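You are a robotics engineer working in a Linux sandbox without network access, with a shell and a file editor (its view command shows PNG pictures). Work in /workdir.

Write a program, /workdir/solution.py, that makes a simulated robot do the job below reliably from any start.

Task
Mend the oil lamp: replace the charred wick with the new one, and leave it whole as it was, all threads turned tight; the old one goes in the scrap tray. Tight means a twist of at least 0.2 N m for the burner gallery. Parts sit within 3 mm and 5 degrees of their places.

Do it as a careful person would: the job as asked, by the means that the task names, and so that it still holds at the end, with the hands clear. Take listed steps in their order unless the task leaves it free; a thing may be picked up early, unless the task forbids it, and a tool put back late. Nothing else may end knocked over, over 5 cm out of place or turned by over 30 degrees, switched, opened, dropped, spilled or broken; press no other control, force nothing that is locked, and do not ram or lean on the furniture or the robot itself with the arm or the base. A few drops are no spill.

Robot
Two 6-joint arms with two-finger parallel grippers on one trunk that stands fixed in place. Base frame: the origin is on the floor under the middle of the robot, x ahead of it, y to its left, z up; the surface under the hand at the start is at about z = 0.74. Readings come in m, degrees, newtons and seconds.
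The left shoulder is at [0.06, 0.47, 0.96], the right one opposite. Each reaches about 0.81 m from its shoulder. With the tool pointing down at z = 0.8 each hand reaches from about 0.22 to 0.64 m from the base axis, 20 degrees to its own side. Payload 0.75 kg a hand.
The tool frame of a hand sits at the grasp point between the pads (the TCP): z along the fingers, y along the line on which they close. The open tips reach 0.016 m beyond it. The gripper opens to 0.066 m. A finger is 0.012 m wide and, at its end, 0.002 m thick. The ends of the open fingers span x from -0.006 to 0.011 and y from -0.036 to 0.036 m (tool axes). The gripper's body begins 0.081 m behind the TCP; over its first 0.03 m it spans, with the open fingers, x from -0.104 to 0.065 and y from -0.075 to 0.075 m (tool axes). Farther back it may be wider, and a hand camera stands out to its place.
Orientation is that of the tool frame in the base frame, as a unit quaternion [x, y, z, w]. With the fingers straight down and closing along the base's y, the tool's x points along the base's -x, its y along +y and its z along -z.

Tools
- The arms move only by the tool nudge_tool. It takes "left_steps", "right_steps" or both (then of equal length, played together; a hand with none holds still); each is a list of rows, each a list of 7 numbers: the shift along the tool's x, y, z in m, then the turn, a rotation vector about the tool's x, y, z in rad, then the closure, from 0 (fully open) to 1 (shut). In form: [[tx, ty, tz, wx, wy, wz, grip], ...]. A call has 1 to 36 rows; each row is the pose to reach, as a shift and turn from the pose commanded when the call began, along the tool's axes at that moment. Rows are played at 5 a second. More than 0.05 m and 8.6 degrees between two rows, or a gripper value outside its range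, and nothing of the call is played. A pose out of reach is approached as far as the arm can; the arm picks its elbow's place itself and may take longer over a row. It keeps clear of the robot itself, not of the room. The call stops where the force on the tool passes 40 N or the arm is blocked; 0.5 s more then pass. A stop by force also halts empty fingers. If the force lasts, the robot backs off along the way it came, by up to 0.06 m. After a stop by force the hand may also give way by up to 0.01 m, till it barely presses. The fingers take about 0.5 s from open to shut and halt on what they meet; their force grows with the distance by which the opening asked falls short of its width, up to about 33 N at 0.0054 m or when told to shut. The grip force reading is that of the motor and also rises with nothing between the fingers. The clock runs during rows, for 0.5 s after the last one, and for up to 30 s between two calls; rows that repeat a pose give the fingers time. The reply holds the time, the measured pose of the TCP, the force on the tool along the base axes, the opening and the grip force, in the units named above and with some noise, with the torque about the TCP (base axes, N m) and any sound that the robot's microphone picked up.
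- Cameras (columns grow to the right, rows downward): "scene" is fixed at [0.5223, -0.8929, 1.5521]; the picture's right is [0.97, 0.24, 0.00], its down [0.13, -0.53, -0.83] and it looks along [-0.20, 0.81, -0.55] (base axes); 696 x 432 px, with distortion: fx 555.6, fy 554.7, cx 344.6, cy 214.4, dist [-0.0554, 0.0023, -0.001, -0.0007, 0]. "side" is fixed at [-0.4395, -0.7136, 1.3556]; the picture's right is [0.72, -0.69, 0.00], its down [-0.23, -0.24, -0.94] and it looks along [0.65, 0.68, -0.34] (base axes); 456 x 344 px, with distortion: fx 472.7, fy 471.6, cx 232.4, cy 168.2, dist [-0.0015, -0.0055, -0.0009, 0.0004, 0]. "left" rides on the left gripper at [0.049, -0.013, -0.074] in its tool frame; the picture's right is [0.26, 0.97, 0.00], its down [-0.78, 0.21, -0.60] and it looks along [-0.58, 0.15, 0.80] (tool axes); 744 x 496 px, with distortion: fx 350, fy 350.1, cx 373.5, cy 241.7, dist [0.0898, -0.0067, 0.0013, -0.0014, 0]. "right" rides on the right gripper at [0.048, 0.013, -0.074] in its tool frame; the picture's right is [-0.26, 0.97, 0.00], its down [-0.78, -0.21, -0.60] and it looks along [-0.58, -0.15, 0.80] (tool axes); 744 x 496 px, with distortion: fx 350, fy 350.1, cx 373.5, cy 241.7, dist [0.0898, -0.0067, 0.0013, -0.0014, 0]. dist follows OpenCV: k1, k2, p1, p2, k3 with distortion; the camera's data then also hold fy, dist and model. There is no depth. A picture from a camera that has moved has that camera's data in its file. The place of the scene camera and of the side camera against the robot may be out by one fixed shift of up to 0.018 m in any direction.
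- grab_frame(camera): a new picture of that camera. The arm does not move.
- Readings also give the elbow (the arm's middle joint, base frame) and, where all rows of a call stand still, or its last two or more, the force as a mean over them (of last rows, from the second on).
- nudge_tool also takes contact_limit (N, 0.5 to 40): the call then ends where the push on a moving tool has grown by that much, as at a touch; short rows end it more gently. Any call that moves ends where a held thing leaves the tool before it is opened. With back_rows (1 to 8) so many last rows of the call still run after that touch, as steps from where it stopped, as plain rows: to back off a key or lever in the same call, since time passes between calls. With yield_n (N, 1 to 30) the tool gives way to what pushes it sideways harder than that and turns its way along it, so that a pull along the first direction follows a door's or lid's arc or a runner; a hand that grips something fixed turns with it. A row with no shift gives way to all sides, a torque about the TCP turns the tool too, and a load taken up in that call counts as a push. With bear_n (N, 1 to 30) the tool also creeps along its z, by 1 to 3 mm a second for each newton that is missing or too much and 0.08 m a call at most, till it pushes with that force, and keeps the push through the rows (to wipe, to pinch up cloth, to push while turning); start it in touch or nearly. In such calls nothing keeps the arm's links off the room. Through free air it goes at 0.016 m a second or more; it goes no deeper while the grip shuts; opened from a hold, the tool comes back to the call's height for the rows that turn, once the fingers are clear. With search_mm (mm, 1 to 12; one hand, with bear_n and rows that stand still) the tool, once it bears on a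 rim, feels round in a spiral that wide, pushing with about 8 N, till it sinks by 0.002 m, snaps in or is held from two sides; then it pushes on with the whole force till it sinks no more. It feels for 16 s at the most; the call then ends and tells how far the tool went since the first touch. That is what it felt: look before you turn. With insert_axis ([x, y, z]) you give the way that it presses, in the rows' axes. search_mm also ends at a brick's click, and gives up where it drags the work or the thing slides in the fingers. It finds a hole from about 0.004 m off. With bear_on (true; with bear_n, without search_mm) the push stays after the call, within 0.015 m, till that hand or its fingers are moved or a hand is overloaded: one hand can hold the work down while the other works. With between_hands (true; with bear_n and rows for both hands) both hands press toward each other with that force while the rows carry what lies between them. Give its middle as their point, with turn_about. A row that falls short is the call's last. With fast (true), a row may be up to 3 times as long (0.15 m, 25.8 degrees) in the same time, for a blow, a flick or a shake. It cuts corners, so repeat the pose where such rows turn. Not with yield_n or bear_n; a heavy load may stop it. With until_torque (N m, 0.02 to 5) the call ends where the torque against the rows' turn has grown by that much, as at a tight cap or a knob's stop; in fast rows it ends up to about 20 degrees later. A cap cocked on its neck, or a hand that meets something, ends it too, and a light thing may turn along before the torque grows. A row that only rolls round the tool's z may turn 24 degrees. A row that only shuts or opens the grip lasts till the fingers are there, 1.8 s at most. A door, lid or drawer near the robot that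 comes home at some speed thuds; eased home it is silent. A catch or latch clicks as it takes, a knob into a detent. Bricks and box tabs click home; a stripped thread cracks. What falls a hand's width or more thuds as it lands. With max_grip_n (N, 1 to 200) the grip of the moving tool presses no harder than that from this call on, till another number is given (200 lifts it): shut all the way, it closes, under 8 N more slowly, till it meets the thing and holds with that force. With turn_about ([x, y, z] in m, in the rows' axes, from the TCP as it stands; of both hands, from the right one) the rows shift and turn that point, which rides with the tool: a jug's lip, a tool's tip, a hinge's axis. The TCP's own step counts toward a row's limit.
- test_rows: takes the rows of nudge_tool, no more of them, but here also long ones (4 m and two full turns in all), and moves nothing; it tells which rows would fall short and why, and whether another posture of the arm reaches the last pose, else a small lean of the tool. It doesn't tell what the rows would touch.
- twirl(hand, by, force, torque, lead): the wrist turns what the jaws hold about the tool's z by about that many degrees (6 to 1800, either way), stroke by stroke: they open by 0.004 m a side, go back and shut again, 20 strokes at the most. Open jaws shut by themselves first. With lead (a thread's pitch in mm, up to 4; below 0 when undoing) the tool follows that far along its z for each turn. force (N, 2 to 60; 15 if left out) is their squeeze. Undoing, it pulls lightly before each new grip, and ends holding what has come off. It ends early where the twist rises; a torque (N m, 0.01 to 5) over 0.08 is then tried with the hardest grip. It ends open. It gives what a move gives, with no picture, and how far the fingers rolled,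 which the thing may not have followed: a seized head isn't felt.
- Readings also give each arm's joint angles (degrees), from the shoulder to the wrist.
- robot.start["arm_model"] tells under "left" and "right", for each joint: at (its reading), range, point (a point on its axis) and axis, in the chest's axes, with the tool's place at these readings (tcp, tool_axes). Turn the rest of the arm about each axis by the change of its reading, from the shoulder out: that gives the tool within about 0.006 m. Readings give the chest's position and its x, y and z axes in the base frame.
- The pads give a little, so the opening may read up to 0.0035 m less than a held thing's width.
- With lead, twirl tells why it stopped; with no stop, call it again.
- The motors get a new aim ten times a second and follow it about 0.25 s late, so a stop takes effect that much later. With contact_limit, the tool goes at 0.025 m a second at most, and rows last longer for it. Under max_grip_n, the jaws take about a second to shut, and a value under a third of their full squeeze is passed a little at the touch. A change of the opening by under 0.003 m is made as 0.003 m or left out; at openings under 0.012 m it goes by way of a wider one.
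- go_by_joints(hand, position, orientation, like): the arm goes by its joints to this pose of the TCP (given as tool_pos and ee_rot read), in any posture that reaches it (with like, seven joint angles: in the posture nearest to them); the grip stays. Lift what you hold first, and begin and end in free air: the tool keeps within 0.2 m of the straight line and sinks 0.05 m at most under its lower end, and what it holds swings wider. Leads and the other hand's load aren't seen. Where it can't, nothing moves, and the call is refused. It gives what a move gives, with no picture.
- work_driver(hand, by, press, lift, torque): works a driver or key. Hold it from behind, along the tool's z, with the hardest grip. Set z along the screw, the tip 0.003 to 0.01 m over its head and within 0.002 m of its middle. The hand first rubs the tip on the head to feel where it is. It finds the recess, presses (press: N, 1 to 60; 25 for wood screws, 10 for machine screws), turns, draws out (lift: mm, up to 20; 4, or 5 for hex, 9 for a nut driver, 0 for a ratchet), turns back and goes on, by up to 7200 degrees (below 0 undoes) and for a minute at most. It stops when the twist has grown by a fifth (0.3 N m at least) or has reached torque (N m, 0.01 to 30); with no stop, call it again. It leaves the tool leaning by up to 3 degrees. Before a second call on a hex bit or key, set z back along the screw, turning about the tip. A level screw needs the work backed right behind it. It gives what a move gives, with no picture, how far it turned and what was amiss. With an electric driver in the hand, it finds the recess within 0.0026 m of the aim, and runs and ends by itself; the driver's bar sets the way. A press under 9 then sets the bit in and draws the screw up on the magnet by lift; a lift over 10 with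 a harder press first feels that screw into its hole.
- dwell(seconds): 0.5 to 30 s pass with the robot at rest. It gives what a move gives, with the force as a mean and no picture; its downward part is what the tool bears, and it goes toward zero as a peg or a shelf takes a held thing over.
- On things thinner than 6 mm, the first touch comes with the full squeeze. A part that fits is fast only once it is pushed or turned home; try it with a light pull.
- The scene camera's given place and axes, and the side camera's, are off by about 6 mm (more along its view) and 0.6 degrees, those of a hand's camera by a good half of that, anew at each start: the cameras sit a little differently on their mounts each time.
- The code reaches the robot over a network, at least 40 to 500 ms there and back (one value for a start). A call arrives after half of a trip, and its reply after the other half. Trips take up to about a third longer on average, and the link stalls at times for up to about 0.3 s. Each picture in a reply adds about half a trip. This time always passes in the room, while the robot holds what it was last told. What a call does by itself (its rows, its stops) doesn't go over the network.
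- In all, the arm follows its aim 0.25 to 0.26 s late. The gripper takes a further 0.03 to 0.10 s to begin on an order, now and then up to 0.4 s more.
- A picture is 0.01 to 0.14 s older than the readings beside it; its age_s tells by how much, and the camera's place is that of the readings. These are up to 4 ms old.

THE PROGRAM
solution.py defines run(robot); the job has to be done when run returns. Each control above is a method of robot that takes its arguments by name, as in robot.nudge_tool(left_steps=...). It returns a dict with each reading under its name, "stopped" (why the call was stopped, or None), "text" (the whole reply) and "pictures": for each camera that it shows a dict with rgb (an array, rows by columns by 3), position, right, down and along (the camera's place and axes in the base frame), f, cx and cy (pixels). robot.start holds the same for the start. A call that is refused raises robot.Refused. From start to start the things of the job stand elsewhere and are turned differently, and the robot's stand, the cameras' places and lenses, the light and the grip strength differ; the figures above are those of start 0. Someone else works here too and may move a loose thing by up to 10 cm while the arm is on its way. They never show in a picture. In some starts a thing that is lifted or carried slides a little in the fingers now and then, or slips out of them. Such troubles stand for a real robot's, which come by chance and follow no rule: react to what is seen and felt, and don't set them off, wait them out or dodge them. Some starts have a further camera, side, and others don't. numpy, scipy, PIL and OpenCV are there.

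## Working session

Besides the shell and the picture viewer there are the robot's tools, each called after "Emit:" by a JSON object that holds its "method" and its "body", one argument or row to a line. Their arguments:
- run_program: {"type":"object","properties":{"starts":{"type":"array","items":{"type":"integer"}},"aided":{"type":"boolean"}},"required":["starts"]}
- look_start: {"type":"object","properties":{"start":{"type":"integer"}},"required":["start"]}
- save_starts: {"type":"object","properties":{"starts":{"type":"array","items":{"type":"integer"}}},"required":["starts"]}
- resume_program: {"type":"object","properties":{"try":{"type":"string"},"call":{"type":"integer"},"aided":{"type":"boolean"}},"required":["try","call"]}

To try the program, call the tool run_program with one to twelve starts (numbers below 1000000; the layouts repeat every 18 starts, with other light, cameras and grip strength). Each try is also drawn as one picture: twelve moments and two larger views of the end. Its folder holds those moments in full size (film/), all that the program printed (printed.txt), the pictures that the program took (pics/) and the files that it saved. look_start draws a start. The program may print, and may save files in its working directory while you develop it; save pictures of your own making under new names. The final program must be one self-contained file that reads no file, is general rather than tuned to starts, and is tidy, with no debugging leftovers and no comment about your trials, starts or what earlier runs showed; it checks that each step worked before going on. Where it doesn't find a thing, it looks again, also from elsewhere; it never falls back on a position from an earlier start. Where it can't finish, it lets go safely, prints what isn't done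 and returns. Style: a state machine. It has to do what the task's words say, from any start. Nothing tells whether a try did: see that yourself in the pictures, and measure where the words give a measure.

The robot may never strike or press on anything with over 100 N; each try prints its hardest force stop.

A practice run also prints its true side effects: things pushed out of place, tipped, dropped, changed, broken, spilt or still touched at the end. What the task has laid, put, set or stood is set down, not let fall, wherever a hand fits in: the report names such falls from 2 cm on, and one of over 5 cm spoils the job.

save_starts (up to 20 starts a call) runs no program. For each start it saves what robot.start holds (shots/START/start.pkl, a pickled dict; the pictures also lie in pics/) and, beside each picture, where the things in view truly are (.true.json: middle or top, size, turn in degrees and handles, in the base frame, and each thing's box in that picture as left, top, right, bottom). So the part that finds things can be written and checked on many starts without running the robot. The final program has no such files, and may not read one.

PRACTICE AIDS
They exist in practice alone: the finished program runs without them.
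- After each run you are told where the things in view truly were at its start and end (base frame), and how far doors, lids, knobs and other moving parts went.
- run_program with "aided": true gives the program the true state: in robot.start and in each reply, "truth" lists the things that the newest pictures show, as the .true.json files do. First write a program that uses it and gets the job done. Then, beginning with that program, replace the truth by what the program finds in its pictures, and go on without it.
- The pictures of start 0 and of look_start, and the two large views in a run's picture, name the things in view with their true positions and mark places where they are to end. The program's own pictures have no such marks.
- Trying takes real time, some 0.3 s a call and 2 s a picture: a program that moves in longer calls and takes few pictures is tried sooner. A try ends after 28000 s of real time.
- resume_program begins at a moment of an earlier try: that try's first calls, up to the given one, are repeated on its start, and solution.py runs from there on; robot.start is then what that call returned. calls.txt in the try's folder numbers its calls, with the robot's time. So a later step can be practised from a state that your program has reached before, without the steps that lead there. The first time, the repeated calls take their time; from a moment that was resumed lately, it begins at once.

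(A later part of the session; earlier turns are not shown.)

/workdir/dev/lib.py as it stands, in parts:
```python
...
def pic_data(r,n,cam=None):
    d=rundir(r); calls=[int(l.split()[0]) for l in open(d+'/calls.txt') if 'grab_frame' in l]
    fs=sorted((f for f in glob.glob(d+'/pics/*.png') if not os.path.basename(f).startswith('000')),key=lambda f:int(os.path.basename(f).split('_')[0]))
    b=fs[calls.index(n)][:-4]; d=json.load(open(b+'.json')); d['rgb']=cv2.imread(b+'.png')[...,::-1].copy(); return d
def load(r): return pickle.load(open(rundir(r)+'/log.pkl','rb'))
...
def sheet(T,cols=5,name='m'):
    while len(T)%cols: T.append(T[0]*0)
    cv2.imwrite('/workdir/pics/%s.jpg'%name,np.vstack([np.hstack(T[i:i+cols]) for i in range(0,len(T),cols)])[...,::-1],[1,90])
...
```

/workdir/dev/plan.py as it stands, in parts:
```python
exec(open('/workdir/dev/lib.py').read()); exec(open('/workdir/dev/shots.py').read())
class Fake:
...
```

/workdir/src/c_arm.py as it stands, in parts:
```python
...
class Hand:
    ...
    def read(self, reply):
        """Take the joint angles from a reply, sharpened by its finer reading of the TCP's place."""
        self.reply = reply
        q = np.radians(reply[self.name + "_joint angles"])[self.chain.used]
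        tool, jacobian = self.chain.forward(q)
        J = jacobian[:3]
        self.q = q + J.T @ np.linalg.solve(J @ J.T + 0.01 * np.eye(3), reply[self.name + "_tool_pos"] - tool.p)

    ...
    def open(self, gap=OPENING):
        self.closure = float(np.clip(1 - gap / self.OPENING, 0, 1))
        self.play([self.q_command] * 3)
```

```bash
cd /workdir; dev/lg 014 148 290 | grep -v "cal ok" | cut -c1-160
```

```text
149 289 fit wick tube q 0.80 d [-0.31 1.49 -0.55] axis [-0.05 -0.06] rel lamp [-102.62 134.11 -0.55] err [-0.62 -0.89 -0.55] tilt 0
149 289 == choose left lean 0 -> mat
149 289 == grasp charred wick left lean 28 -> scrap tray
150 294 go z 164.2 off [-0.33 0.22 2.20] 0.31 W [0.53 -0.34 2.12 0.09 0.06 0.00] gap 65.5 
151 294 fit charred wick q 0.61 d [-0.43 1.27 0.18] axis [0.15 -0.05] rel lamp [-0.43 1.27 92.18] err [-0.43 0.27 0.18] tilt 0
153 298 go z 152.0 off [-0.02 -0.09 1.29] 0.06 W [0.28 -0.82 2.25 0.11 0.09 -0.01] gap 45.4 
154 300 go z 138.1 off [-0.66 -0.16 -0.36] 0.16 W [0.05 -0.48 1.74 0.10 0.04 -0.01] gap 45.4 
155 301 go z 127.1 off [0.20 0.22 0.89] 0.05 W [0.22 -0.85 1.88 0.11 0.06 -0.01] gap 45.4 
155 301 lower -> False
156 303 go z 126.3 off [-0.27 -0.04 1.11] 0.05 W [0.86 -0.62 2.30 0.09 0.08 0.03] gap 45.4 
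157 305 shut gap 27.3 grip 32.8 W [-0.70 0.92 5.21 0.22 0.17 -0.01]
157 305 == lift charred wick left lean 28 -> scrap tray
158 306 go z 126.0 off [0.15 -0.16 0.12] 0.11 W [0.40 -1.30 -1.60 0.00 0.00 -0.02] gap 27.3 
159 308 go z 132.6 off [-0.29 0.04 2.61] 0.31 W [-0.04 0.47 -3.64 -0.03 -0.05 -0.02] gap 27.3 
160 310 go z 180.4 off [-0.68 0.23 3.53] 0.45 W [0.25 0.07 -3.43 -0.10 -0.05 -0.02] gap 27.3 
161 310 fit charred wick q 0.79 d [1.78 -1.62 -0.26] axis [-0.18 -0.02] rel lamp [1.04 0.54 146.37] in tool [12.06 0.24 32.09] err [0.04 0.54 0.37] tilt 1
161 310 fit charred wick q 0.80 d [1.80 -1.63 -0.31] axis [-0.10 -0.09] rel lamp [1.05 0.53 146.33] in tool [12.07 0.25 32.13] err [0.05 0.53 0.33] tilt 1
161 310 == set_down charred wick left lean 28 -> scrap tray
162 315 go z 59.3 off [-1.97 0.08 -3.65] 0.67 W [-3.13 6.50 0.95 0.05 0.02 0.03] gap 27.3 
163 315 fit charred wick q 0.84 d [0.05 -0.01 -0.06] axis [0.27 -0.79] rel lamp [33.56 -246.04 25.19] in tool [12.06 0.27 32.16] err [0.56 0.96 0.19] tilt 0
163 315 fit charred wick q 0.84 d [0.04 0.00 -0.06] axis [0.27 -0.81] rel lamp [33.55 -246.03 25.19] in tool [12.07 0.27 32.15] err [0.55 0.97 0.19] tilt 0
164 318 go z 42.8 off [-0.44 -0.24 -0.24] 0.54 W [-2.46 4.19 1.47 0.09 0.06 0.02] gap 27.3 
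165 319 go z 42.2 off [1.05 -0.05 1.73] 0.26 W [-0.74 1.22 1.42 0.11 0.10 0.07] gap 27.3 
166 320 go z 38.1 off [0.14 0.14 -0.12] 0.14 W [-3.66 7.21 1.84 0.00 0.01 0.02] gap 27.3 
167 322 go z 38.6 off [1.80 -0.69 2.72] 0.42 W [-0.92 1.81 -0.42 -0.08 0.01 -0.03] gap 27.3 
168 324 go z 38.1 off [2.67 -0.02 4.53] 0.69 W [-0.44 1.02 3.66 0.18 0.18 0.02] gap 27.3 
168 324 lower -> True
169 325 go z 39.0 off [0.63 -0.38 0.83] 0.16 W [-2.50 4.70 -1.60 -0.07 -0.05 -0.01] gap 27.3 
171 329 go z 81.3 off [1.69 -0.79 5.13] 0.45 W [-0.39 0.89 -2.57 -0.08 -0.05 0.00] gap 41.3 
173 330 fit charred wick q 0.63 d [-0.30 -0.88 0.14] axis [0.11 -0.07] rel lamp [36.09 -252.01 4.14] err [0.09 0.99 0.14] tilt 0
173 330 == choose left lean 28 -> scrap tray
173 330 == grasp new wick left lean 0 -> lamp
174 336 go z 69.6 off [1.28 -1.20 -0.40] 0.57 W [0.94 -1.92 1.92 0.11 0.06 -0.03] gap 66.0 
175 336 fit new wick q 0.75 d [0.40 0.26 -0.15] axis [-0.01 -0.08] rel lamp [6.47 -112.56 -0.15] err [0.47 0.44 -0.15] tilt 0
177 339 go z 68.5 off [0.15 0.04 0.08] 0.09 W [-0.50 0.44 -0.03 0.13 0.04 0.00] gap 45.0 
178 341 go z 68.6 off [0.47 -0.07 -1.28] 0.04 W [4.14 -5.77 -1.41 0.02 0.00 0.01] gap 45.0 
179 342 go z 55.3 off [-0.98 0.65 -1.65] 0.17 W [-0.98 1.36 1.13 -0.02 -0.01 0.00] gap 45.0 
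180 344 go z 45.5 off [1.68 -0.14 0.04] 0.31 W [-1.68 3.08 0.95 0.09 0.03 -0.01] gap 45.0 
181 346 go z 33.4 off [0.16 -0.08 -0.43] 0.17 W [0.43 -0.97 1.68 0.06 0.03 0.02] gap 45.0 
181 346 lower -> False
182 348 shut gap 27.8 grip 33.0 W [1.13 -1.92 4.16 0.16 0.00 -0.01]
182 348 == lift new wick left lean 0 -> lamp
183 350 go z 46.0 off [0.55 0.10 -1.38] 0.07 W [0.28 -0.46 -2.78 -0.09 -0.03 0.01] gap 27.8 
184 350 fit new wick q 0.74 d [-0.02 0.51 -0.67] axis [0.11 0.60] rel lamp [7.10 -110.96 13.10] in tool [2.66 0.47 33.16] err [1.10 2.04 -0.90] tilt 0
184 350 fit new wick q 0.74 d [-0.03 0.50 -0.74] axis [0.21 0.65] rel lamp [7.09 -110.96 13.04] in tool [2.66 0.47 33.23] err [1.09 2.04 -0.96] tilt 0
184 350 == insert new wick left lean 0 -> lamp
185 357 go z 175.1 off [-0.99 -0.71 -1.04] 0.14 W [0.37 -1.09 1.84 0.06 0.03 -0.01] gap 27.8 
186 357 fit new wick q 0.62 d [0.13 -0.05 0.07] axis [0.14 -0.24] rel lamp [-1.80 -1.02 142.04] in tool [2.53 0.53 33.09] err [0.20 -0.02 0.04] tilt 1
186 357 fit new wick q 0.63 d [0.13 -0.03 0.04] axis [0.20 -0.45] rel lamp [-1.80 -0.99 142.01] in tool [2.55 0.55 33.12] err [0.20 0.01 0.01] tilt 1
187 359 go z 170.2 off [0.34 -0.67 0.11] 0.03 W [0.83 -0.97 1.88 0.10 0.06 0.01] gap 27.8 
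188 361 go z 164.5 off [-0.05 -0.59 -0.66] 0.24 W [0.41 -1.02 1.92 0.07 0.03 0.00] gap 27.8 
188 361 lower -> False
189 361 fit new wick q 0.62 d [-0.01 -0.02 0.05] axis [0.21 -0.44] rel lamp [-1.02 -0.02 131.49] in tool [2.52 0.52 33.04] err [-0.02 0.98 -0.51] tilt 1
189 361 fit new wick q 0.61 d [-0.00 -0.00 0.04] axis [0.19 -0.55] rel lamp [-1.02 -0.00 131.48] in tool [2.53 0.53 33.06] err [-0.02 1.00 -0.52] tilt 1
190 363 go z 163.0 off [-0.98 -0.63 -1.57] 0.38 W [-3.34 3.80 -0.72 -0.09 -0.07 0.01] gap 27.8 
191 365 go z 164.3 off [0.12 -1.28 -0.23] 0.21 W [3.91 -4.71 -0.37 0.02 0.04 -0.01] gap 27.8 
192 366 go z 164.6 off [-0.22 -0.24 0.21] 0.18 W [-0.57 -0.10 -1.07 -0.04 -0.03 0.00] gap 27.8 
193 368 go z 161.1 off [-0.28 -0.55 0.33] 0.22 W [0.81 -0.75 1.71 0.08 0.03 -0.05] gap 27.8 
194 369 go z 157.9 off [-0.03 -0.56 0.80] 0.24 W [0.65 -1.00 1.93 0.06 0.04 0.03] gap 27.8 
194 369 lower -> False
195 371 go z 152.2 off [0.03 0.06 0.32] 0.08 W [0.64 -0.86 1.76 0.12 0.09 -0.02] gap 27.8 
196 372 go z 146.4 off [0.06 -0.08 0.47] 0.12 W [1.22 -0.84 2.01 0.02 0.05 -0.04] gap 27.8 
197 374 go z 139.6 off [0.01 -0.39 -0.43] 0.10 W [1.12 -1.05 1.84 0.11 0.05 -0.03] gap 27.8 
198 376 go z 135.3 off [-0.15 -0.10 1.22] 0.31 W [1.25 -1.76 2.27 0.09 0.06 -0.02] gap 27.8 
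199 378 go z 128.1 off [-0.06 -0.18 0.01] 0.17 W [0.65 -1.07 1.99 0.11 0.04 0.00] gap 27.8 
199 378 lower -> False
200 379 go z 125.9 off [0.28 -0.05 0.53] 0.04 W [1.05 -0.81 2.01 0.09 0.02 -0.02] gap 27.8 
201 380 go z 124.7 off [0.67 0.05 2.08] 0.17 W [1.22 -0.94 10.62 0.14 0.38 -0.02] gap 27.8 
201 380 lower -> True
202 380 fit new wick q 0.66 d [-0.13 0.16 0.07] axis [0.33 -0.19] rel lamp [-0.24 -0.10 91.62] in tool [2.73 0.52 32.97] err [-0.24 -0.10 -0.38] tilt 0
202 380 fit new wick q 0.71 d [-0.95 0.75 0.61] axis [1.05 -0.79] rel lamp [-1.06 0.50 92.15] in tool [3.70 0.30 32.41] err [-1.06 0.50 0.15] tilt 0
203 382 go z 124.6 off [0.74 -0.46 -0.05] 0.21 W [0.90 -1.10 -0.70 -0.05 -0.09 0.01] gap 27.8 
205 386 go z 161.7 off [-0.78 -1.23 0.19] 0.04 W [-0.27 0.56 -3.01 -0.04 -0.06 -0.04] gap 41.8 
207 388 fit new wick q 0.74 d [-0.68 -0.36 0.03] axis [-0.03 -0.01] rel lamp [-0.68 -0.36 92.03] err [0.32 0.64 0.03] tilt 0
207 388 == choose left lean 0 -> lamp
207 388 == grasp wick tube left lean 0 -> lamp
208 392 go z 58.7 off [-1.04 0.24 -1.71] 0.04 W [2.61 -3.23 -2.15 0.06 0.07 0.04] gap 65.8 
209 392 fit wick tube q 0.77 d [0.02 -0.32 -0.11] axis [-0.04 -0.10] rel lamp [-102.86 134.08 -0.66] err [-0.86 -0.92 -0.66] tilt 0
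211 396 go z 60.1 off [-0.69 0.09 -0.23] 0.06 W [-1.69 2.03 -1.22 -0.09 -0.07 -0.03] gap 51.7 
212 397 go z 49.6 off [1.39 -0.32 0.69] 0.16 W [0.88 -0.93 2.20 0.06 0.10 0.02] gap 51.7 
213 399 go z 36.7 off [0.49 1.00 -0.85] 0.23 W [0.04 -0.08 1.64 -0.02 0.00 -0.01] gap 51.7 
214 401 go z 25.0 off [0.24 -0.41 -1.31] 0.38 W [0.04 0.13 2.29 0.04 0.09 0.00] gap 51.7 
214 401 lower -> False
215 403 shut gap 33.4 grip 32.8 W [0.53 -0.16 4.55 0.10 0.01 -0.03]
215 403 == lift wick tube left lean 0 -> lamp
216 405 go z 37.8 off [-0.16 0.27 -2.12] 0.59 W [-0.42 0.85 -3.44 -0.11 -0.07 0.02] gap 33.4 
217 405 fit wick tube q 0.74 d [0.38 -1.11 0.22] axis [-0.04 -0.44] rel lamp [-102.58 134.12 12.46] in tool [1.89 0.66 25.37] err [-0.58 -0.88 -0.54] tilt 1
217 405 fit wick tube q 0.75 d [0.40 -1.12 0.21] axis [-0.08 -0.44] rel lamp [-102.57 134.11 12.46] in tool [1.89 0.68 25.38] err [-0.57 -0.89 -0.54] tilt 1
217 405 == insert wick tube left lean 0 -> lamp
218 410 go z 175.1 off [0.14 -1.67 2.72] 0.35 W [0.89 -1.07 1.60 0.05 0.09 -0.02] gap 33.4 
219 410 fit wick tube q 0.67 d [0.02 0.01 0.03] axis [0.01 0.20] rel lamp [-2.41 -1.35 149.86] in tool [1.89 0.69 25.34] err [0.59 0.65 -0.14] tilt 1
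219 410 fit wick tube q 0.67 d [0.03 0.02 0.03] axis [-0.02 0.19] rel lamp [-2.40 -1.34 149.86] in tool [1.89 0.70 25.34] err [0.60 0.66 -0.14] tilt 1
220 412 go z 168.9 off [0.01 -0.01 0.59] 0.16 W [0.48 -0.67 1.94 0.06 0.07 0.02] gap 33.4 
221 414 go z 161.9 off [-0.04 0.26 0.52] 0.21 W [0.25 -0.86 1.50 0.06 0.07 -0.01] gap 33.4 
221 414 lower -> False
222 414 fit wick tube q 0.70 d [0.02 0.02 -0.06] axis [0.13 0.05] rel lamp [-1.14 0.33 136.54] in tool [1.89 0.72 25.40] err [0.86 0.33 -0.46] tilt 1
222 414 fit wick tube q 0.69 d [0.02 0.02 -0.05] axis [0.15 0.05] rel lamp [-1.15 0.33 136.55] in tool [1.90 0.71 25.39] err [0.85 0.33 -0.45] tilt 1
223 416 go z 161.4 off [-0.25 0.60 -0.56] 0.13 W [-2.69 3.41 -0.65 -0.11 -0.05 -0.02] gap 33.4 
224 418 go z 161.6 off [-0.04 -1.45 0.21] 0.09 W [0.47 0.00 -0.39 -0.08 -0.03 0.00] gap 33.4 
225 419 go z 161.8 off [0.05 -1.33 0.23] 0.05 W [-0.13 -0.05 -0.94 -0.05 -0.03 0.01] gap 33.4 
226 421 go z 162.1 off [0.07 -0.16 0.29] 0.04 W [-0.87 0.58 -1.36 -0.09 -0.06 0.03] gap 33.4 
227 422 go z 158.7 off [0.62 0.63 0.89] 0.47 W [1.11 -1.05 2.06 0.06 0.10 0.03] gap 33.4 
228 424 go z 154.9 off [0.13 0.36 1.35] 0.43 W [0.69 -0.63 2.02 0.06 0.08 0.01] gap 33.4 
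228 424 lower -> False
229 426 go z 149.7 off [0.32 0.06 1.11] 0.08 W [0.67 -0.77 1.55 0.05 0.09 -0.01] gap 33.4 
230 427 go z 143.6 off [0.05 0.34 1.31] 0.17 W [0.76 -1.20 1.72 0.07 0.11 0.04] gap 33.4 
231 429 go z 137.2 off [0.84 1.02 1.23] 0.35 W [0.55 -1.31 1.78 0.10 0.04 -0.01] gap 33.4 
232 431 go z 130.8 off [0.20 0.28 1.13] 0.42 W [1.12 -1.11 1.99 0.09 0.06 -0.01] gap 33.4 
233 432 go z 124.3 off [0.69 -0.01 0.95] 0.49 W [0.70 -0.99 1.95 0.12 0.07 -0.01] gap 33.4 
233 432 lower -> False
234 434 go z 121.4 off [0.26 0.18 0.08] 0.03 W [-0.17 -0.02 1.31 0.09 0.04 -0.01] gap 33.4 
235 436 go z 119.8 off [0.91 0.25 1.46] 0.21 W [0.41 -0.67 4.80 0.22 0.10 -0.03] gap 33.4 
236 437 go z 119.5 off [1.32 0.32 4.15] 0.44 W [-0.20 0.01 9.93 0.19 -0.07 -0.04] gap 33.4 
236 437 lower -> True
237 437 fit wick tube q 0.65 d [-0.51 0.29 1.77] axis [-0.06 0.66] rel lamp [0.33 -0.48 95.79] in tool [2.43 0.52 23.62] err [0.33 0.52 0.79] tilt 0
237 437 fit wick tube q 0.59 d [-0.50 0.24 1.59] axis [-0.00 0.56] rel lamp [0.34 -0.53 95.61] in tool [2.39 0.49 23.81] err [0.34 0.47 0.61] tilt 0
238 439 go z 119.5 off [0.24 0.15 0.11] 0.10 W [0.60 -1.10 -0.80 -0.09 -0.06 0.02] gap 33.4 
240 443 go z 163.0 off [-0.27 -0.05 2.30] 0.23 W [-0.13 0.30 -2.98 -0.10 -0.08 -0.06] gap 47.5 
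242 444 fit wick tube q 0.76 d [0.82 -0.30 -0.87] axis [0.18 -0.11] rel lamp [0.82 -0.30 94.13] err [-0.18 0.70 -0.87] tilt 0
242 444 == choose left lean 0 -> lamp
242 444 == grasp flame spreader left lean 0 -> lamp
243 449 go z 62.8 off [0.40 2.05 0.29] 0.21 W [0.66 -0.76 2.14 0.12 0.07 -0.01] gap 65.5 
244 449 fit flame spreader q 0.88 d [-0.04 0.10 0.01] axis [-0.03 -0.00] rel lamp [-25.42 131.40 -0.01] err [-0.42 -0.60 -0.01] tilt 0
246 452 go z 61.8 off [-0.22 0.62 -0.01] 0.09 W [0.08 0.00 -0.77 -0.01 0.01 -0.02] gap 48.4 
247 454 go z 49.2 off [0.26 -0.72 -0.74] 0.17 W [1.01 -0.55 1.97 0.04 0.10 -0.01] gap 48.4 
248 456 go z 37.2 off [0.36 -0.34 -0.75] 0.29 W [0.78 -0.72 2.15 0.07 0.07 -0.02] gap 48.4 
248 456 lower -> False
249 458 shut gap 30.3 grip 33.2 W [0.89 -0.33 5.53 -0.07 0.01 0.03]
249 458 == lift flame spreader left lean 0 -> lamp
250 459 go z 51.5 off [-0.21 -0.30 -0.61] 0.25 W [-0.46 0.51 -3.37 -0.05 -0.06 0.01] gap 30.3 
251 459 fit flame spreader q 0.88 d [0.33 0.32 0.19] axis [0.28 -0.13] rel lamp [-25.04 130.81 14.71] in tool [1.90 0.35 36.89] err [-0.04 -1.19 0.71] tilt 0
251 459 fit flame spreader q 0.87 d [0.32 0.31 0.20] axis [0.29 -0.12] rel lamp [-25.05 130.81 14.72] in tool [1.91 0.35 36.88] err [-0.05 -1.19 0.72] tilt 0
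251 459 == insert flame spreader left lean 0 -> lamp
252 465 go z 184.4 off [0.32 -1.13 0.51] 0.14 W [0.70 -0.66 1.64 0.06 0.09 -0.02] gap 30.3 
253 465 fit flame spreader q 0.91 d [-0.11 -0.07 -0.10] axis [0.34 -0.20] rel lamp [-1.78 0.24 147.71] in tool [1.91 0.22 36.99] err [0.22 0.24 0.71] tilt 0
253 465 fit flame spreader q 0.91 d [-0.14 -0.09 -0.10] axis [0.39 -0.16] rel lamp [-1.81 0.22 147.72] in tool [1.92 0.19 36.98] err [0.19 0.22 0.72] tilt 0
254 467 go z 177.1 off [0.09 -0.51 0.26] 0.14 W [0.38 -1.06 2.13 0.11 0.09 0.00] gap 30.3 
255 468 go z 168.5 off [0.37 -0.69 -0.47] 0.17 W [0.50 -0.94 1.90 0.05 0.06 0.01] gap 30.3 
255 468 lower -> False
256 468 fit flame spreader q 0.88 d [-0.06 -0.01 0.01] axis [0.05 0.05] rel lamp [-0.73 -0.10 131.51] in tool [1.95 0.17 36.98] err [0.27 -0.10 0.51] tilt 0
256 468 fit flame spreader q 0.88 d [-0.08 -0.01 0.03] axis [0.07 0.08] rel lamp [-0.75 -0.10 131.53] in tool [1.95 0.16 36.96] err [0.25 -0.10 0.53] tilt 0
257 470 go z 167.9 off [0.13 -0.27 -0.60] 0.03 W [-2.34 2.66 -0.50 -0.05 -0.02 -0.01] gap 30.3 
258 472 go z 163.7 off [-0.12 -0.63 -0.40] 0.32 W [1.07 -0.66 1.88 0.06 0.09 0.00] gap 30.3 
259 474 go z 160.4 off [0.87 -0.24 0.06] 0.27 W [-2.25 2.12 0.89 0.14 0.12 0.00] gap 30.3 
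259 474 lower -> False
260 475 go z 154.9 off [0.44 -0.42 0.96] 0.38 W [1.27 -1.70 2.02 0.02 0.04 -0.02] gap 30.3 
260 475 lower -> False
261 477 go z 152.2 off [0.08 -0.19 0.28] 0.12 W [0.59 -0.55 1.65 0.05 0.04 0.01] gap 30.3 
262 478 go z 151.0 off [0.38 -0.10 2.06] 0.08 W [0.68 0.04 11.80 0.05 0.15 -0.07] gap 30.3 
262 478 lower -> True
263 478 fit flame spreader q 0.96 d [-0.09 0.00 -0.11] axis [0.10 0.14] rel lamp [-0.48 -0.12 114.10] in tool [2.01 0.11 37.09] err [0.52 -0.12 0.10] tilt 0
263 478 fit flame spreader q 0.95 d [-0.25 0.12 0.01] axis [0.31 -0.02] rel lamp [-0.64 -0.00 114.21] in tool [2.21 0.06 36.97] err [0.36 -0.00 0.21] tilt 0
264 480 go z 151.0 off [0.68 -0.40 -0.24] 0.17 W [0.50 -1.60 -0.20 -0.02 -0.03 -0.01] gap 30.3 
266 483 go z 178.0 off [-0.72 -0.42 1.41] 0.14 W [-0.12 0.38 -2.87 -0.06 -0.06 -0.01] gap 44.2 
268 485 fit flame spreader q 0.94 d [-0.49 -0.20 0.11] axis [0.02 -0.01] rel lamp [-0.49 -0.20 114.11] err [0.51 -0.20 0.11] tilt 0
268 485 == choose left lean 0 -> lamp
268 485 == grasp burner gallery left lean 0 -> lamp
269 489 go z 60.0 off [1.22 -1.10 0.23] 0.10 W [0.96 -0.62 1.70 0.06 0.08 -0.03] gap 66.0 
270 489 fit burner gallery q 0.78 d [0.36 0.20 -0.30] axis [0.03 -0.00] rel lamp [48.68 132.36 -0.50] err [-0.32 0.36 -0.50] tilt 0
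272 492 go z 59.7 off [0.32 -0.73 0.06] 0.35 W [0.63 -0.65 0.00 0.04 0.06 -0.01] gap 66.0 
273 494 go z 59.5 off [-0.03 -0.74 -0.01] 0.30 W [4.63 -2.50 -1.75 0.05 0.05 0.02] gap 66.0 
274 495 go z 59.6 off [0.20 -0.82 0.11] 0.10 W [-3.48 2.12 0.75 -0.07 -0.02 -0.02] gap 66.0 
275 497 go z 59.6 off [0.31 -0.37 -0.01] 0.31 W [0.66 -0.95 -0.47 0.05 0.10 -0.02] gap 66.0 
276 499 go z 46.9 off [0.07 -0.37 0.32] 0.30 W [0.99 -0.32 1.89 0.06 0.10 -0.02] gap 66.0 
277 501 go z 34.0 off [0.44 -0.71 0.51] 0.36 W [0.81 -0.69 1.48 0.05 0.09 -0.02] gap 66.0 
278 503 go z 21.4 off [0.91 -0.64 0.89] 0.38 W [-0.57 0.45 1.77 0.01 0.09 0.03] gap 66.0 
278 503 lower -> False
279 504 go z 19.6 off [0.22 -0.30 0.05] 0.20 W [0.72 -0.32 1.71 0.02 0.02 0.00] gap 66.0 
280 506 go z 19.4 off [-0.07 -0.99 -0.14] 0.07 W [-0.23 -0.15 -0.67 -0.04 -0.06 -0.01] gap 66.0 
281 508 shut gap 55.2 grip 32.9 W [-0.35 -0.01 -0.04 -0.03 -0.08 -0.04]
281 508 == lift burner gallery left lean 0 -> lamp
282 509 go z 34.2 off [0.52 -1.02 -0.43] 0.30 W [-0.65 0.39 -3.39 -0.06 -0.11 -0.01] gap 55.2 
283 509 fit burner gallery q 0.75 d [0.45 0.30 0.22] axis [0.11 0.20] rel lamp [49.07 130.55 14.62] in tool [-0.50 0.30 19.92] err [0.07 0.55 -0.38] tilt 0
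283 509 fit burner gallery q 0.74 d [0.46 0.30 0.21] axis [0.10 0.17] rel lamp [49.08 130.56 14.61] in tool [-0.51 0.30 19.93] err [0.08 0.56 -0.39] tilt 0
283 509 == insert burner gallery left lean 0 -> lamp
284 516 go z 181.5 off [-1.24 -0.72 0.04] 0.16 W [0.72 -1.12 1.44 0.11 0.03 0.03] gap 55.2 
285 516 fit burner gallery q 0.74 d [0.12 -0.16 -0.21] axis [-0.35 -0.08] rel lamp [-0.82 0.34 161.38] in tool [-0.70 0.28 20.13] err [0.18 0.34 0.38] tilt 0
285 516 fit burner gallery q 0.74 d [0.15 -0.18 -0.23] axis [-0.42 -0.05] rel lamp [-0.78 0.32 161.35] in tool [-0.73 0.29 20.16] err [0.22 0.32 0.35] tilt 0
286 518 go z 171.6 off [0.35 -0.41 -1.00] 0.04 W [0.78 -1.21 1.49 0.08 0.11 0.00] gap 55.2 
287 520 go z 163.3 off [0.47 -0.41 -0.41] 0.07 W [0.85 -1.11 1.62 0.12 0.05 0.02] gap 55.2 
288 522 go z 154.3 off [0.14 -0.55 -0.62] 0.08 W [0.51 -0.85 1.33 0.15 0.04 -0.03] gap 55.2 
289 523 go z 145.8 off [-0.27 -0.76 -0.16] 0.10 W [0.91 -0.98 1.25 0.09 0.02 0.01] gap 55.2 
290 525 go z 137.5 off [0.40 -0.70 0.32] 0.23 W [0.68 -0.78 1.71 0.11 0.07 0.00] gap 55.2 
290 525 lower -> False
```

View /workdir/runs/014_start0/film.png

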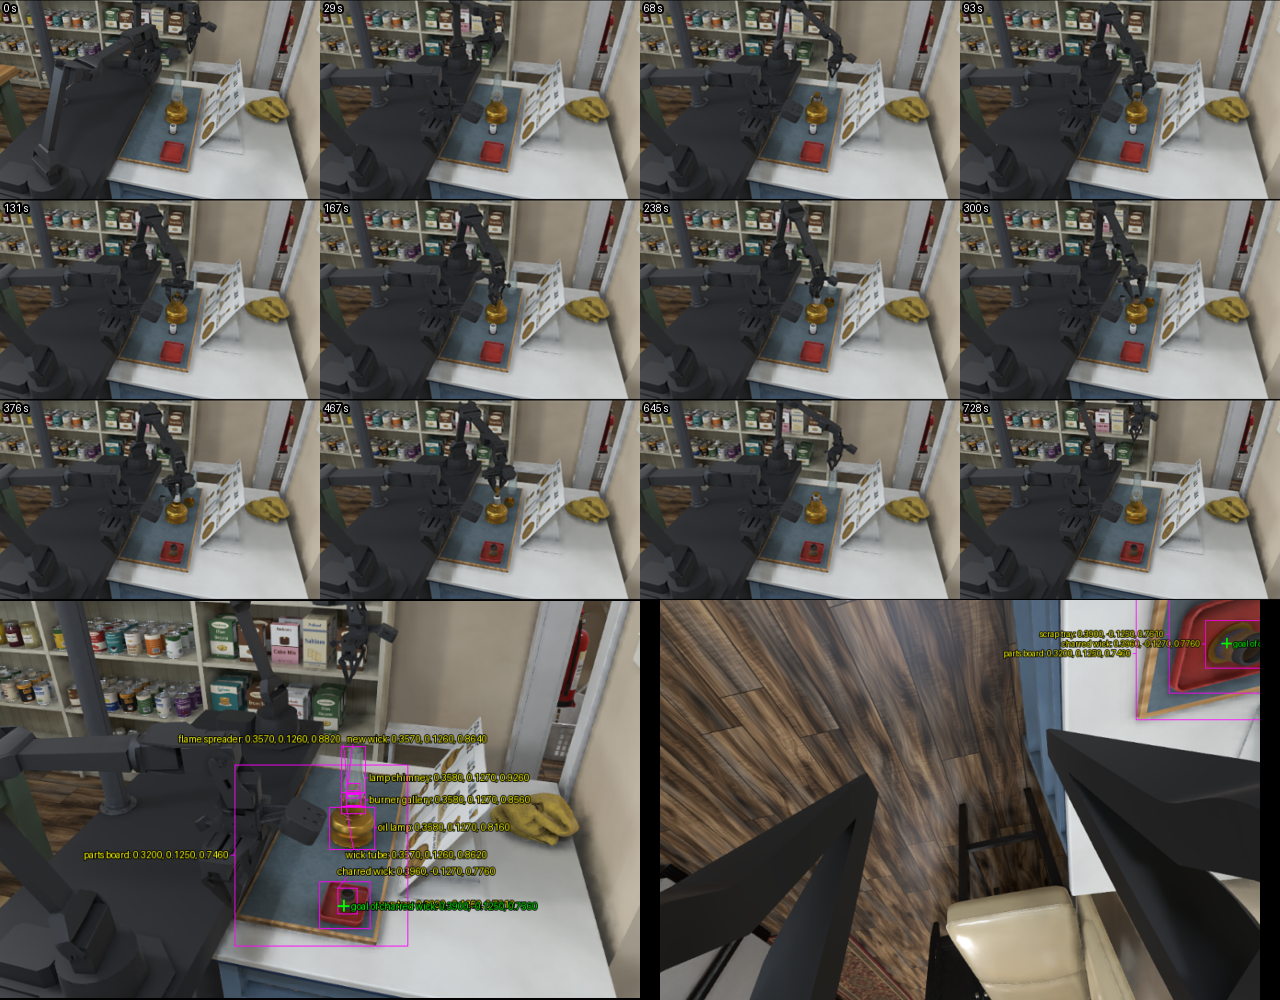

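```bash
cd /workdir; dev/lg 014 291 400 | grep -v "cal ok" | grep -v "go z" | cut -c1-150; grep truth runs/014_start0/log.txt | tail -12 | cut -c1-120
```

```text
291 525 fit burner gallery q 0.78 d [0.04 -0.05 -0.11] axis [-0.20 0.10] rel lamp [0.12 -0.33 117.02] in tool [-0.76 0.28 20.24] err [0.12 -0.33 0.02]
291 525 fit burner gallery q 0.69 d [0.05 -0.07 -0.10] axis [0.63 -0.53] rel lamp [0.14 -0.35 117.03] in tool [-0.79 0.28 20.23] err [0.14 -0.35 0.03]
295 532 lower -> False
298 536 lower -> False
299 538 lower -> True
300 538 fit burner gallery q 0.80 d [0.31 -0.43 0.30] axis [0.41 -0.34] rel lamp [-0.15 0.14 90.97] in tool [-1.28 0.22 19.94] err [-0.15 0.14 -0.03] 
300 538 fit burner gallery q 0.79 d [0.32 -0.46 0.27] axis [0.41 -0.25] rel lamp [-0.13 0.11 90.94] in tool [-1.32 0.21 19.96] err [-0.13 0.11 -0.06] 
300 538 == tighten burner gallery left lean 0 -> lamp
302 544 twist -138 roll -138.9 z 110.0 W [4.10 -4.80 7.50 0.24 0.04 0.05] gap 55.0 {'until_torque': 0.15} True
305 555 twist 279 roll 139.7 z 110.6 W [2.40 -2.40 0.10 0.02 0.08 0.00] gap 66.0 True
310 562 shut gap 55.9 grip 33.2 W [-2.87 3.74 3.17 0.03 0.00 -0.01]
312 571 twist -280 roll -139.1 z 106.9 W [1.60 -0.10 5.50 -0.39 0.06 0.07] gap 55.9 {'until_torque': 0.15} True
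315 581 twist 279 roll 139.6 z 108.0 W [0.40 -1.80 0.10 0.01 -0.05 -0.03] gap 65.8 True
319 586 shut gap 55.4 grip 32.8 W [-3.70 3.36 -0.02 -0.17 -0.19 0.05]
321 595 twist -279 roll -139.2 z 108.3 W [-0.90 3.20 10.90 -0.21 0.08 0.09] gap 55.2 {'until_torque': 0.15} True
324 606 twist 279 roll 139.7 z 109.7 W [-0.40 0.60 -0.10 0.04 0.01 -0.04] gap 66.0 True
328 612 shut gap 55.6 grip 32.8 W [2.28 -2.42 -2.01 -0.05 -0.17 -0.05]
330 615 [nudge_tool] stopped in row 3 (left hand): the torque grew by the amount asked; the commanded pose is now the measured one ['stopped in row 3 
330 615 twist -280 roll 127.9 z 107.6 W [0.40 -0.60 0.10 -0.01 0.00 -0.23] gap 55.4 {'until_torque': 0.15} False
332 617 twist -2 roll 127.3 z 106.9 W [-0.90 3.20 10.80 0.05 0.06 0.19] gap 55.4 True
333 618 twist -2 roll 125.7 z 106.9 W [1.40 2.80 12.20 0.01 0.02 0.25] gap 55.2 True
334 619 twist -2 roll 123.5 z 106.8 W [0.80 2.90 11.90 0.06 0.02 0.27] gap 55.2 True
335 620 twist -2 roll 121.5 z 106.8 W [0.70 2.20 11.50 0.03 0.02 0.31] gap 55.2 True
336 620 twist -2 roll 119.7 z 106.7 W [0.70 1.20 10.80 0.08 0.02 0.32] gap 55.2 True
337 621 twist -2 roll 117.8 z 106.6 W [0.70 1.60 10.30 0.03 0.03 0.36] gap 55.2 True
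340 627 twist -118 roll 0.4 z 107.2 W [-0.50 0.60 0.30 0.00 0.07 0.06] gap 66.0 True
345 634 fit burner gallery q 0.78 d [0.13 -0.25 0.00] axis [0.00 0.00] rel lamp [0.13 -0.25 87.00] err [0.13 -0.25 0.00] tilt 0
345 634 == choose left lean 0 -> lamp
345 634 == grasp chimney left lean 0 -> lamp
347 639 fit chimney q 0.71 d [0.37 -0.08 -0.05] axis [-0.10 0.12] rel lamp [47.92 264.96 0.03] err [-0.08 -0.04 0.03] tilt 0
357 656 lower -> False
360 661 shut gap 37.8 grip 32.9 W [3.61 -0.89 -0.26 0.01 -0.06 -0.03]
360 661 == lift chimney left lean 0 -> lamp
362 663 fit chimney q 0.72 d [0.16 2.05 -0.34] axis [-0.07 -0.10] rel lamp [46.75 262.83 13.72] in tool [2.61 2.04 117.82] err [-0.25 0.83 -0.28] tilt
362 663 fit chimney q 0.78 d [0.88 2.71 -0.41] axis [-0.34 -0.38] rel lamp [47.47 263.50 13.65] in tool [2.03 2.84 117.88] err [0.47 1.50 -0.35] tilt 
362 663 == insert chimney left lean 0 -> lamp
364 669 fit chimney q 0.74 d [-0.62 0.25 0.04] axis [-0.49 -0.52] rel lamp [-1.21 2.64 163.59] in tool [2.63 2.54 117.84] err [1.79 0.64 0.59] tilt 1
364 669 fit chimney q 0.74 d [-0.64 0.25 0.04] axis [-0.48 -0.52] rel lamp [-1.23 2.64 163.59] in tool [2.64 2.53 117.84] err [1.77 0.64 0.59] tilt 1
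368 678 lower -> False
369 678 fit chimney q 0.69 d [-0.36 -0.37 -0.02] axis [-0.58 -0.33] rel lamp [0.92 0.84 125.87] in tool [2.60 2.03 117.87] err [1.92 0.84 0.87] tilt 1
369 678 fit chimney q 0.69 d [-0.36 -0.38 -0.02] axis [-0.58 -0.32] rel lamp [0.93 0.83 125.88] in tool [2.59 2.02 117.87] err [1.93 0.83 0.88] tilt 1
378 693 lower -> True
379 693 fit chimney q 0.72 d [-0.14 0.03 -0.01] axis [-0.55 -0.32] rel lamp [1.00 1.00 120.89] in tool [2.71 1.94 117.88] err [1.00 1.00 0.89] tilt 1
379 693 fit chimney q 0.73 d [-0.16 0.07 -0.01] axis [-0.54 -0.33] rel lamp [0.99 1.04 120.89] in tool [2.75 1.95 117.87] err [0.99 1.04 0.89] tilt 1
381 695 fit chimney q 0.71 d [0.10 0.09 0.01] axis [-0.50 -0.75] rel lamp [0.65 2.86 124.92] in tool [2.72 2.07 117.87] err [1.65 0.86 0.92] tilt 1
381 695 fit chimney q 0.71 d [0.10 0.09 0.01] axis [-0.50 -0.74] rel lamp [0.65 2.85 124.93] in tool [2.72 2.07 117.86] err [1.65 0.85 0.93] tilt 1
386 704 lower -> False
388 707 lower -> False
390 710 lower -> True
391 710 fit chimney q 0.72 d [0.56 0.03 -0.06] axis [-0.48 -0.12] rel lamp [1.79 -0.23 104.65] in tool [2.37 2.52 117.92] err [1.79 0.77 0.65] tilt 0
391 710 fit chimney q 0.72 d [-0.42 0.18 0.04] axis [-0.10 -0.15] rel lamp [0.81 -0.08 104.75] in tool [3.13 1.89 117.83] err [0.81 0.92 0.75] tilt 0
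396 718 fit chimney q 0.73 d [1.20 -0.61 0.55] axis [-0.10 0.22] rel lamp [1.20 -0.61 104.55] err [1.20 -0.61 0.55] tilt 0
396 718 == choose left lean 0 -> lamp
396 718 == finish chimney left lean 0 -> lamp
306   555        truth [('lamp', 359, 126, 816, -91), ('gallery', 359, 126, 859, -109)]
316   581        truth [('lamp', 359, 126, 816, -91), ('gallery', 359, 126, 857, -28)]
325   606        truth [('lamp', 358, 126, 816, -91), ('gallery', 358, 126, 856, 53)]
345   634        truth [('lamp', 358, 127, 816, -90), ('gallery', 358, 127, 856, 35)]
347   639        truth [('lamp', 358, 127, 816, -90), ('gallery', 358, 127, 856, 35)]
362   663        truth [('lamp', 358, 127, 816, -90), ('gallery', 358, 127, 856, 35)]
364   669        truth [('lamp', 358, 127, 816, -90), ('gallery', 358, 127, 856, 35)]
369   678        truth [('lamp', 358, 127, 816, -90), ('gallery', 358, 127, 856, 35)]
379   693        truth [('lamp', 358, 127, 816, -90), ('gallery', 358, 127, 856, 35)]
381   695        truth [('lamp', 358, 127, 816, -90), ('gallery', 358, 127, 856, 35)]
391   710        truth [('lamp', 358, 127, 816, -90), ('gallery', 358, 127, 856, 35)]
396   718        truth [('lamp', 358, 127, 816, -90), ('gallery', 358, 127, 856, 35)]
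```

```bash
cd /workdir && cat > /tmp/t.py <<'EOF'
exec(open('/workdir/dev/lib.py').read())
S,log,st=load('014')
for n in (329,330,331,332): print(log[n-1][2]['text'][:900].replace('\n',' | '),'\n')
T=[]
for s in S:
    if s['n'] in (270,345,207,242,268,396):
        d=pic_data('014',s['n']); T.append(np.ascontiguousarray(d['rgb'][::-1,::-1]))
sheet(T,3)
EOF
python3 /tmp/t.py
```

```text
time: 613.3 | left_tool_pos: [0.3592, 0.1293, 0.8592] | left_ee_rot: [0.718, -0.696, -0.007, 0.005] | left_ft_force: [0.7, 0.2, 11.2] | left_mean force: [1.14, -0.82, 8.51] | left_ft_torque: [0.01, 0.25, 0.02] | left_finger_gap: 0.0556 | left_finger_force: 33.1 | left_joint angles: [48.5, 27.4, 0.0, 90.4, 0.7, 63.0, 139.9] | left_elbow: [0.187, 0.3271, 1.1989] | right_tool_pos: [0.2974, -0.4213, 1.0668] | right_ee_rot: [0.002, 1.0, 0.007, -0.009] | right_ft_force: [-0.1, -0.1, 0.2] | right_mean force: [-0.18, -0.28, 0.15] | right_ft_torque: [-0.03, 0.0, -0.01] | right_finger_gap: 0.066 | right_finger_force: 0.0 | right_joint angles: [10.7, -21.6, 0.0, 110.5, 1.0, 91.9, 10.9] | right_elbow: [0.0061, -0.48, 1.2612] | left joints allow a turn about the tool's z of: [310.0, -30.0] | chest position: [-0.0001, 0.0001, 0.96] | chest axes: [[1.0, 0.0, 0.0001], [0.0, 1.0, 0.0001], [-0.0001, -0.0001, 1.0]] 

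time: 614.6 | left_tool_pos: [0.359, 0.1293, 0.859] | left_ee_rot: [-0.642, 0.767, 0.008, -0.005] | left_ft_force: [0.4, -0.6, 0.1] | left_ft_torque: [-0.01, 0.0, -0.23] | left_finger_gap: 0.0554 | left_finger_force: 32.3 | left_joint angles: [48.5, 27.4, 0.0, 90.4, 0.7, 63.0, 127.9] | left_elbow: [0.187, 0.3271, 1.1989] | right_tool_pos: [0.2974, -0.4213, 1.0668] | right_ee_rot: [0.002, 1.0, 0.007, -0.009] | right_ft_force: [0.6, -0.3, 0.3] | right_ft_torque: [0.01, -0.02, 0.01] | right_finger_gap: 0.066 | right_finger_force: 0.0 | right_joint angles: [10.7, -21.6, 0.0, 110.5, 1.0, 91.9, 10.9] | right_elbow: [0.0061, -0.48, 1.2612] | left joints allow a turn about the tool's z of: [300.0, -40.0] | chest position: [-0.0, 0.0001, 0.96] | chest axes: [[1.0, 0.0, 0.0], [0.0, 1.0, 0.0], [0.0, 0.0, 1.0]] | stopped in row 3 (left hand): the torque grew by the amount asked; the commanded pose is now the measured one 

time: 616.1 | left_tool_pos: [0.3592, 0.1293, 0.8588] | left_ee_rot: [-0.643, 0.766, 0.007, -0.003] | left_ft_force: [0.7, 2.7, 13.9] | left_mean force: [0.11, 3.04, 12.64] | left_ft_torque: [0.11, 0.2, 0.03] | left_finger_gap: 0.0554 | left_finger_force: 32.0 | left_joint angles: [48.6, 27.4, 0.0, 90.4, 0.4, 62.9, 128.4] | left_elbow: [0.1861, 0.3271, 1.1991] | right_tool_pos: [0.2974, -0.4213, 1.0668] | right_ee_rot: [0.002, 1.0, 0.007, -0.009] | right_ft_force: [0.6, 0.1, -0.6] | right_mean force: [-0.09, -0.05, -0.16] | right_ft_torque: [0.0, -0.02, 0.02] | right_finger_gap: 0.066 | right_finger_force: 0.0 | right_joint angles: [10.7, -21.6, 0.0, 110.5, 1.0, 91.9, 10.9] | right_elbow: [0.0061, -0.48, 1.2612] | left joints allow a turn about the tool's z of: [300.0, -40.0] | chest position: [-0.0001, 0.0001, 0.96] | chest axes: [[1.0, 0.0, 0.0002], [0.0, 1.0, 0.0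], [-0.0002, 0.0, 1.0]] 

time: 617.0 | left_tool_pos: [0.359, 0.1291, 0.8583] | left_ee_rot: [-0.635, 0.772, 0.008, -0.003] | left_ft_force: [-0.9, 3.2, 10.8] | left_ft_torque: [0.05, 0.06, 0.19] | left_finger_gap: 0.0554 | left_finger_force: 31.7 | left_joint angles: [48.6, 27.5, 0.0, 90.4, 0.4, 62.9, 127.3] | left_elbow: [0.186, 0.326, 1.1992] | right_tool_pos: [0.2974, -0.4213, 1.0668] | right_ee_rot: [0.002, 1.0, 0.007, -0.009] | right_ft_force: [-0.1, 0.3, 0.2] | right_ft_torque: [-0.02, 0.0, -0.01] | right_finger_gap: 0.066 | right_finger_force: 0.1 | right_joint angles: [10.7, -21.6, 0.0, 110.5, 1.0, 91.9, 10.9] | right_elbow: [0.0061, -0.48, 1.2612] | left joints allow a turn about the tool's z of: [300.0, -40.0] | chest position: [-0.0001, 0.0001, 0.96] | chest axes: [[1.0, 0.0, 0.0001], [0.0, 1.0, 0.0], [-0.0001, 0.0, 1.0]] 
```

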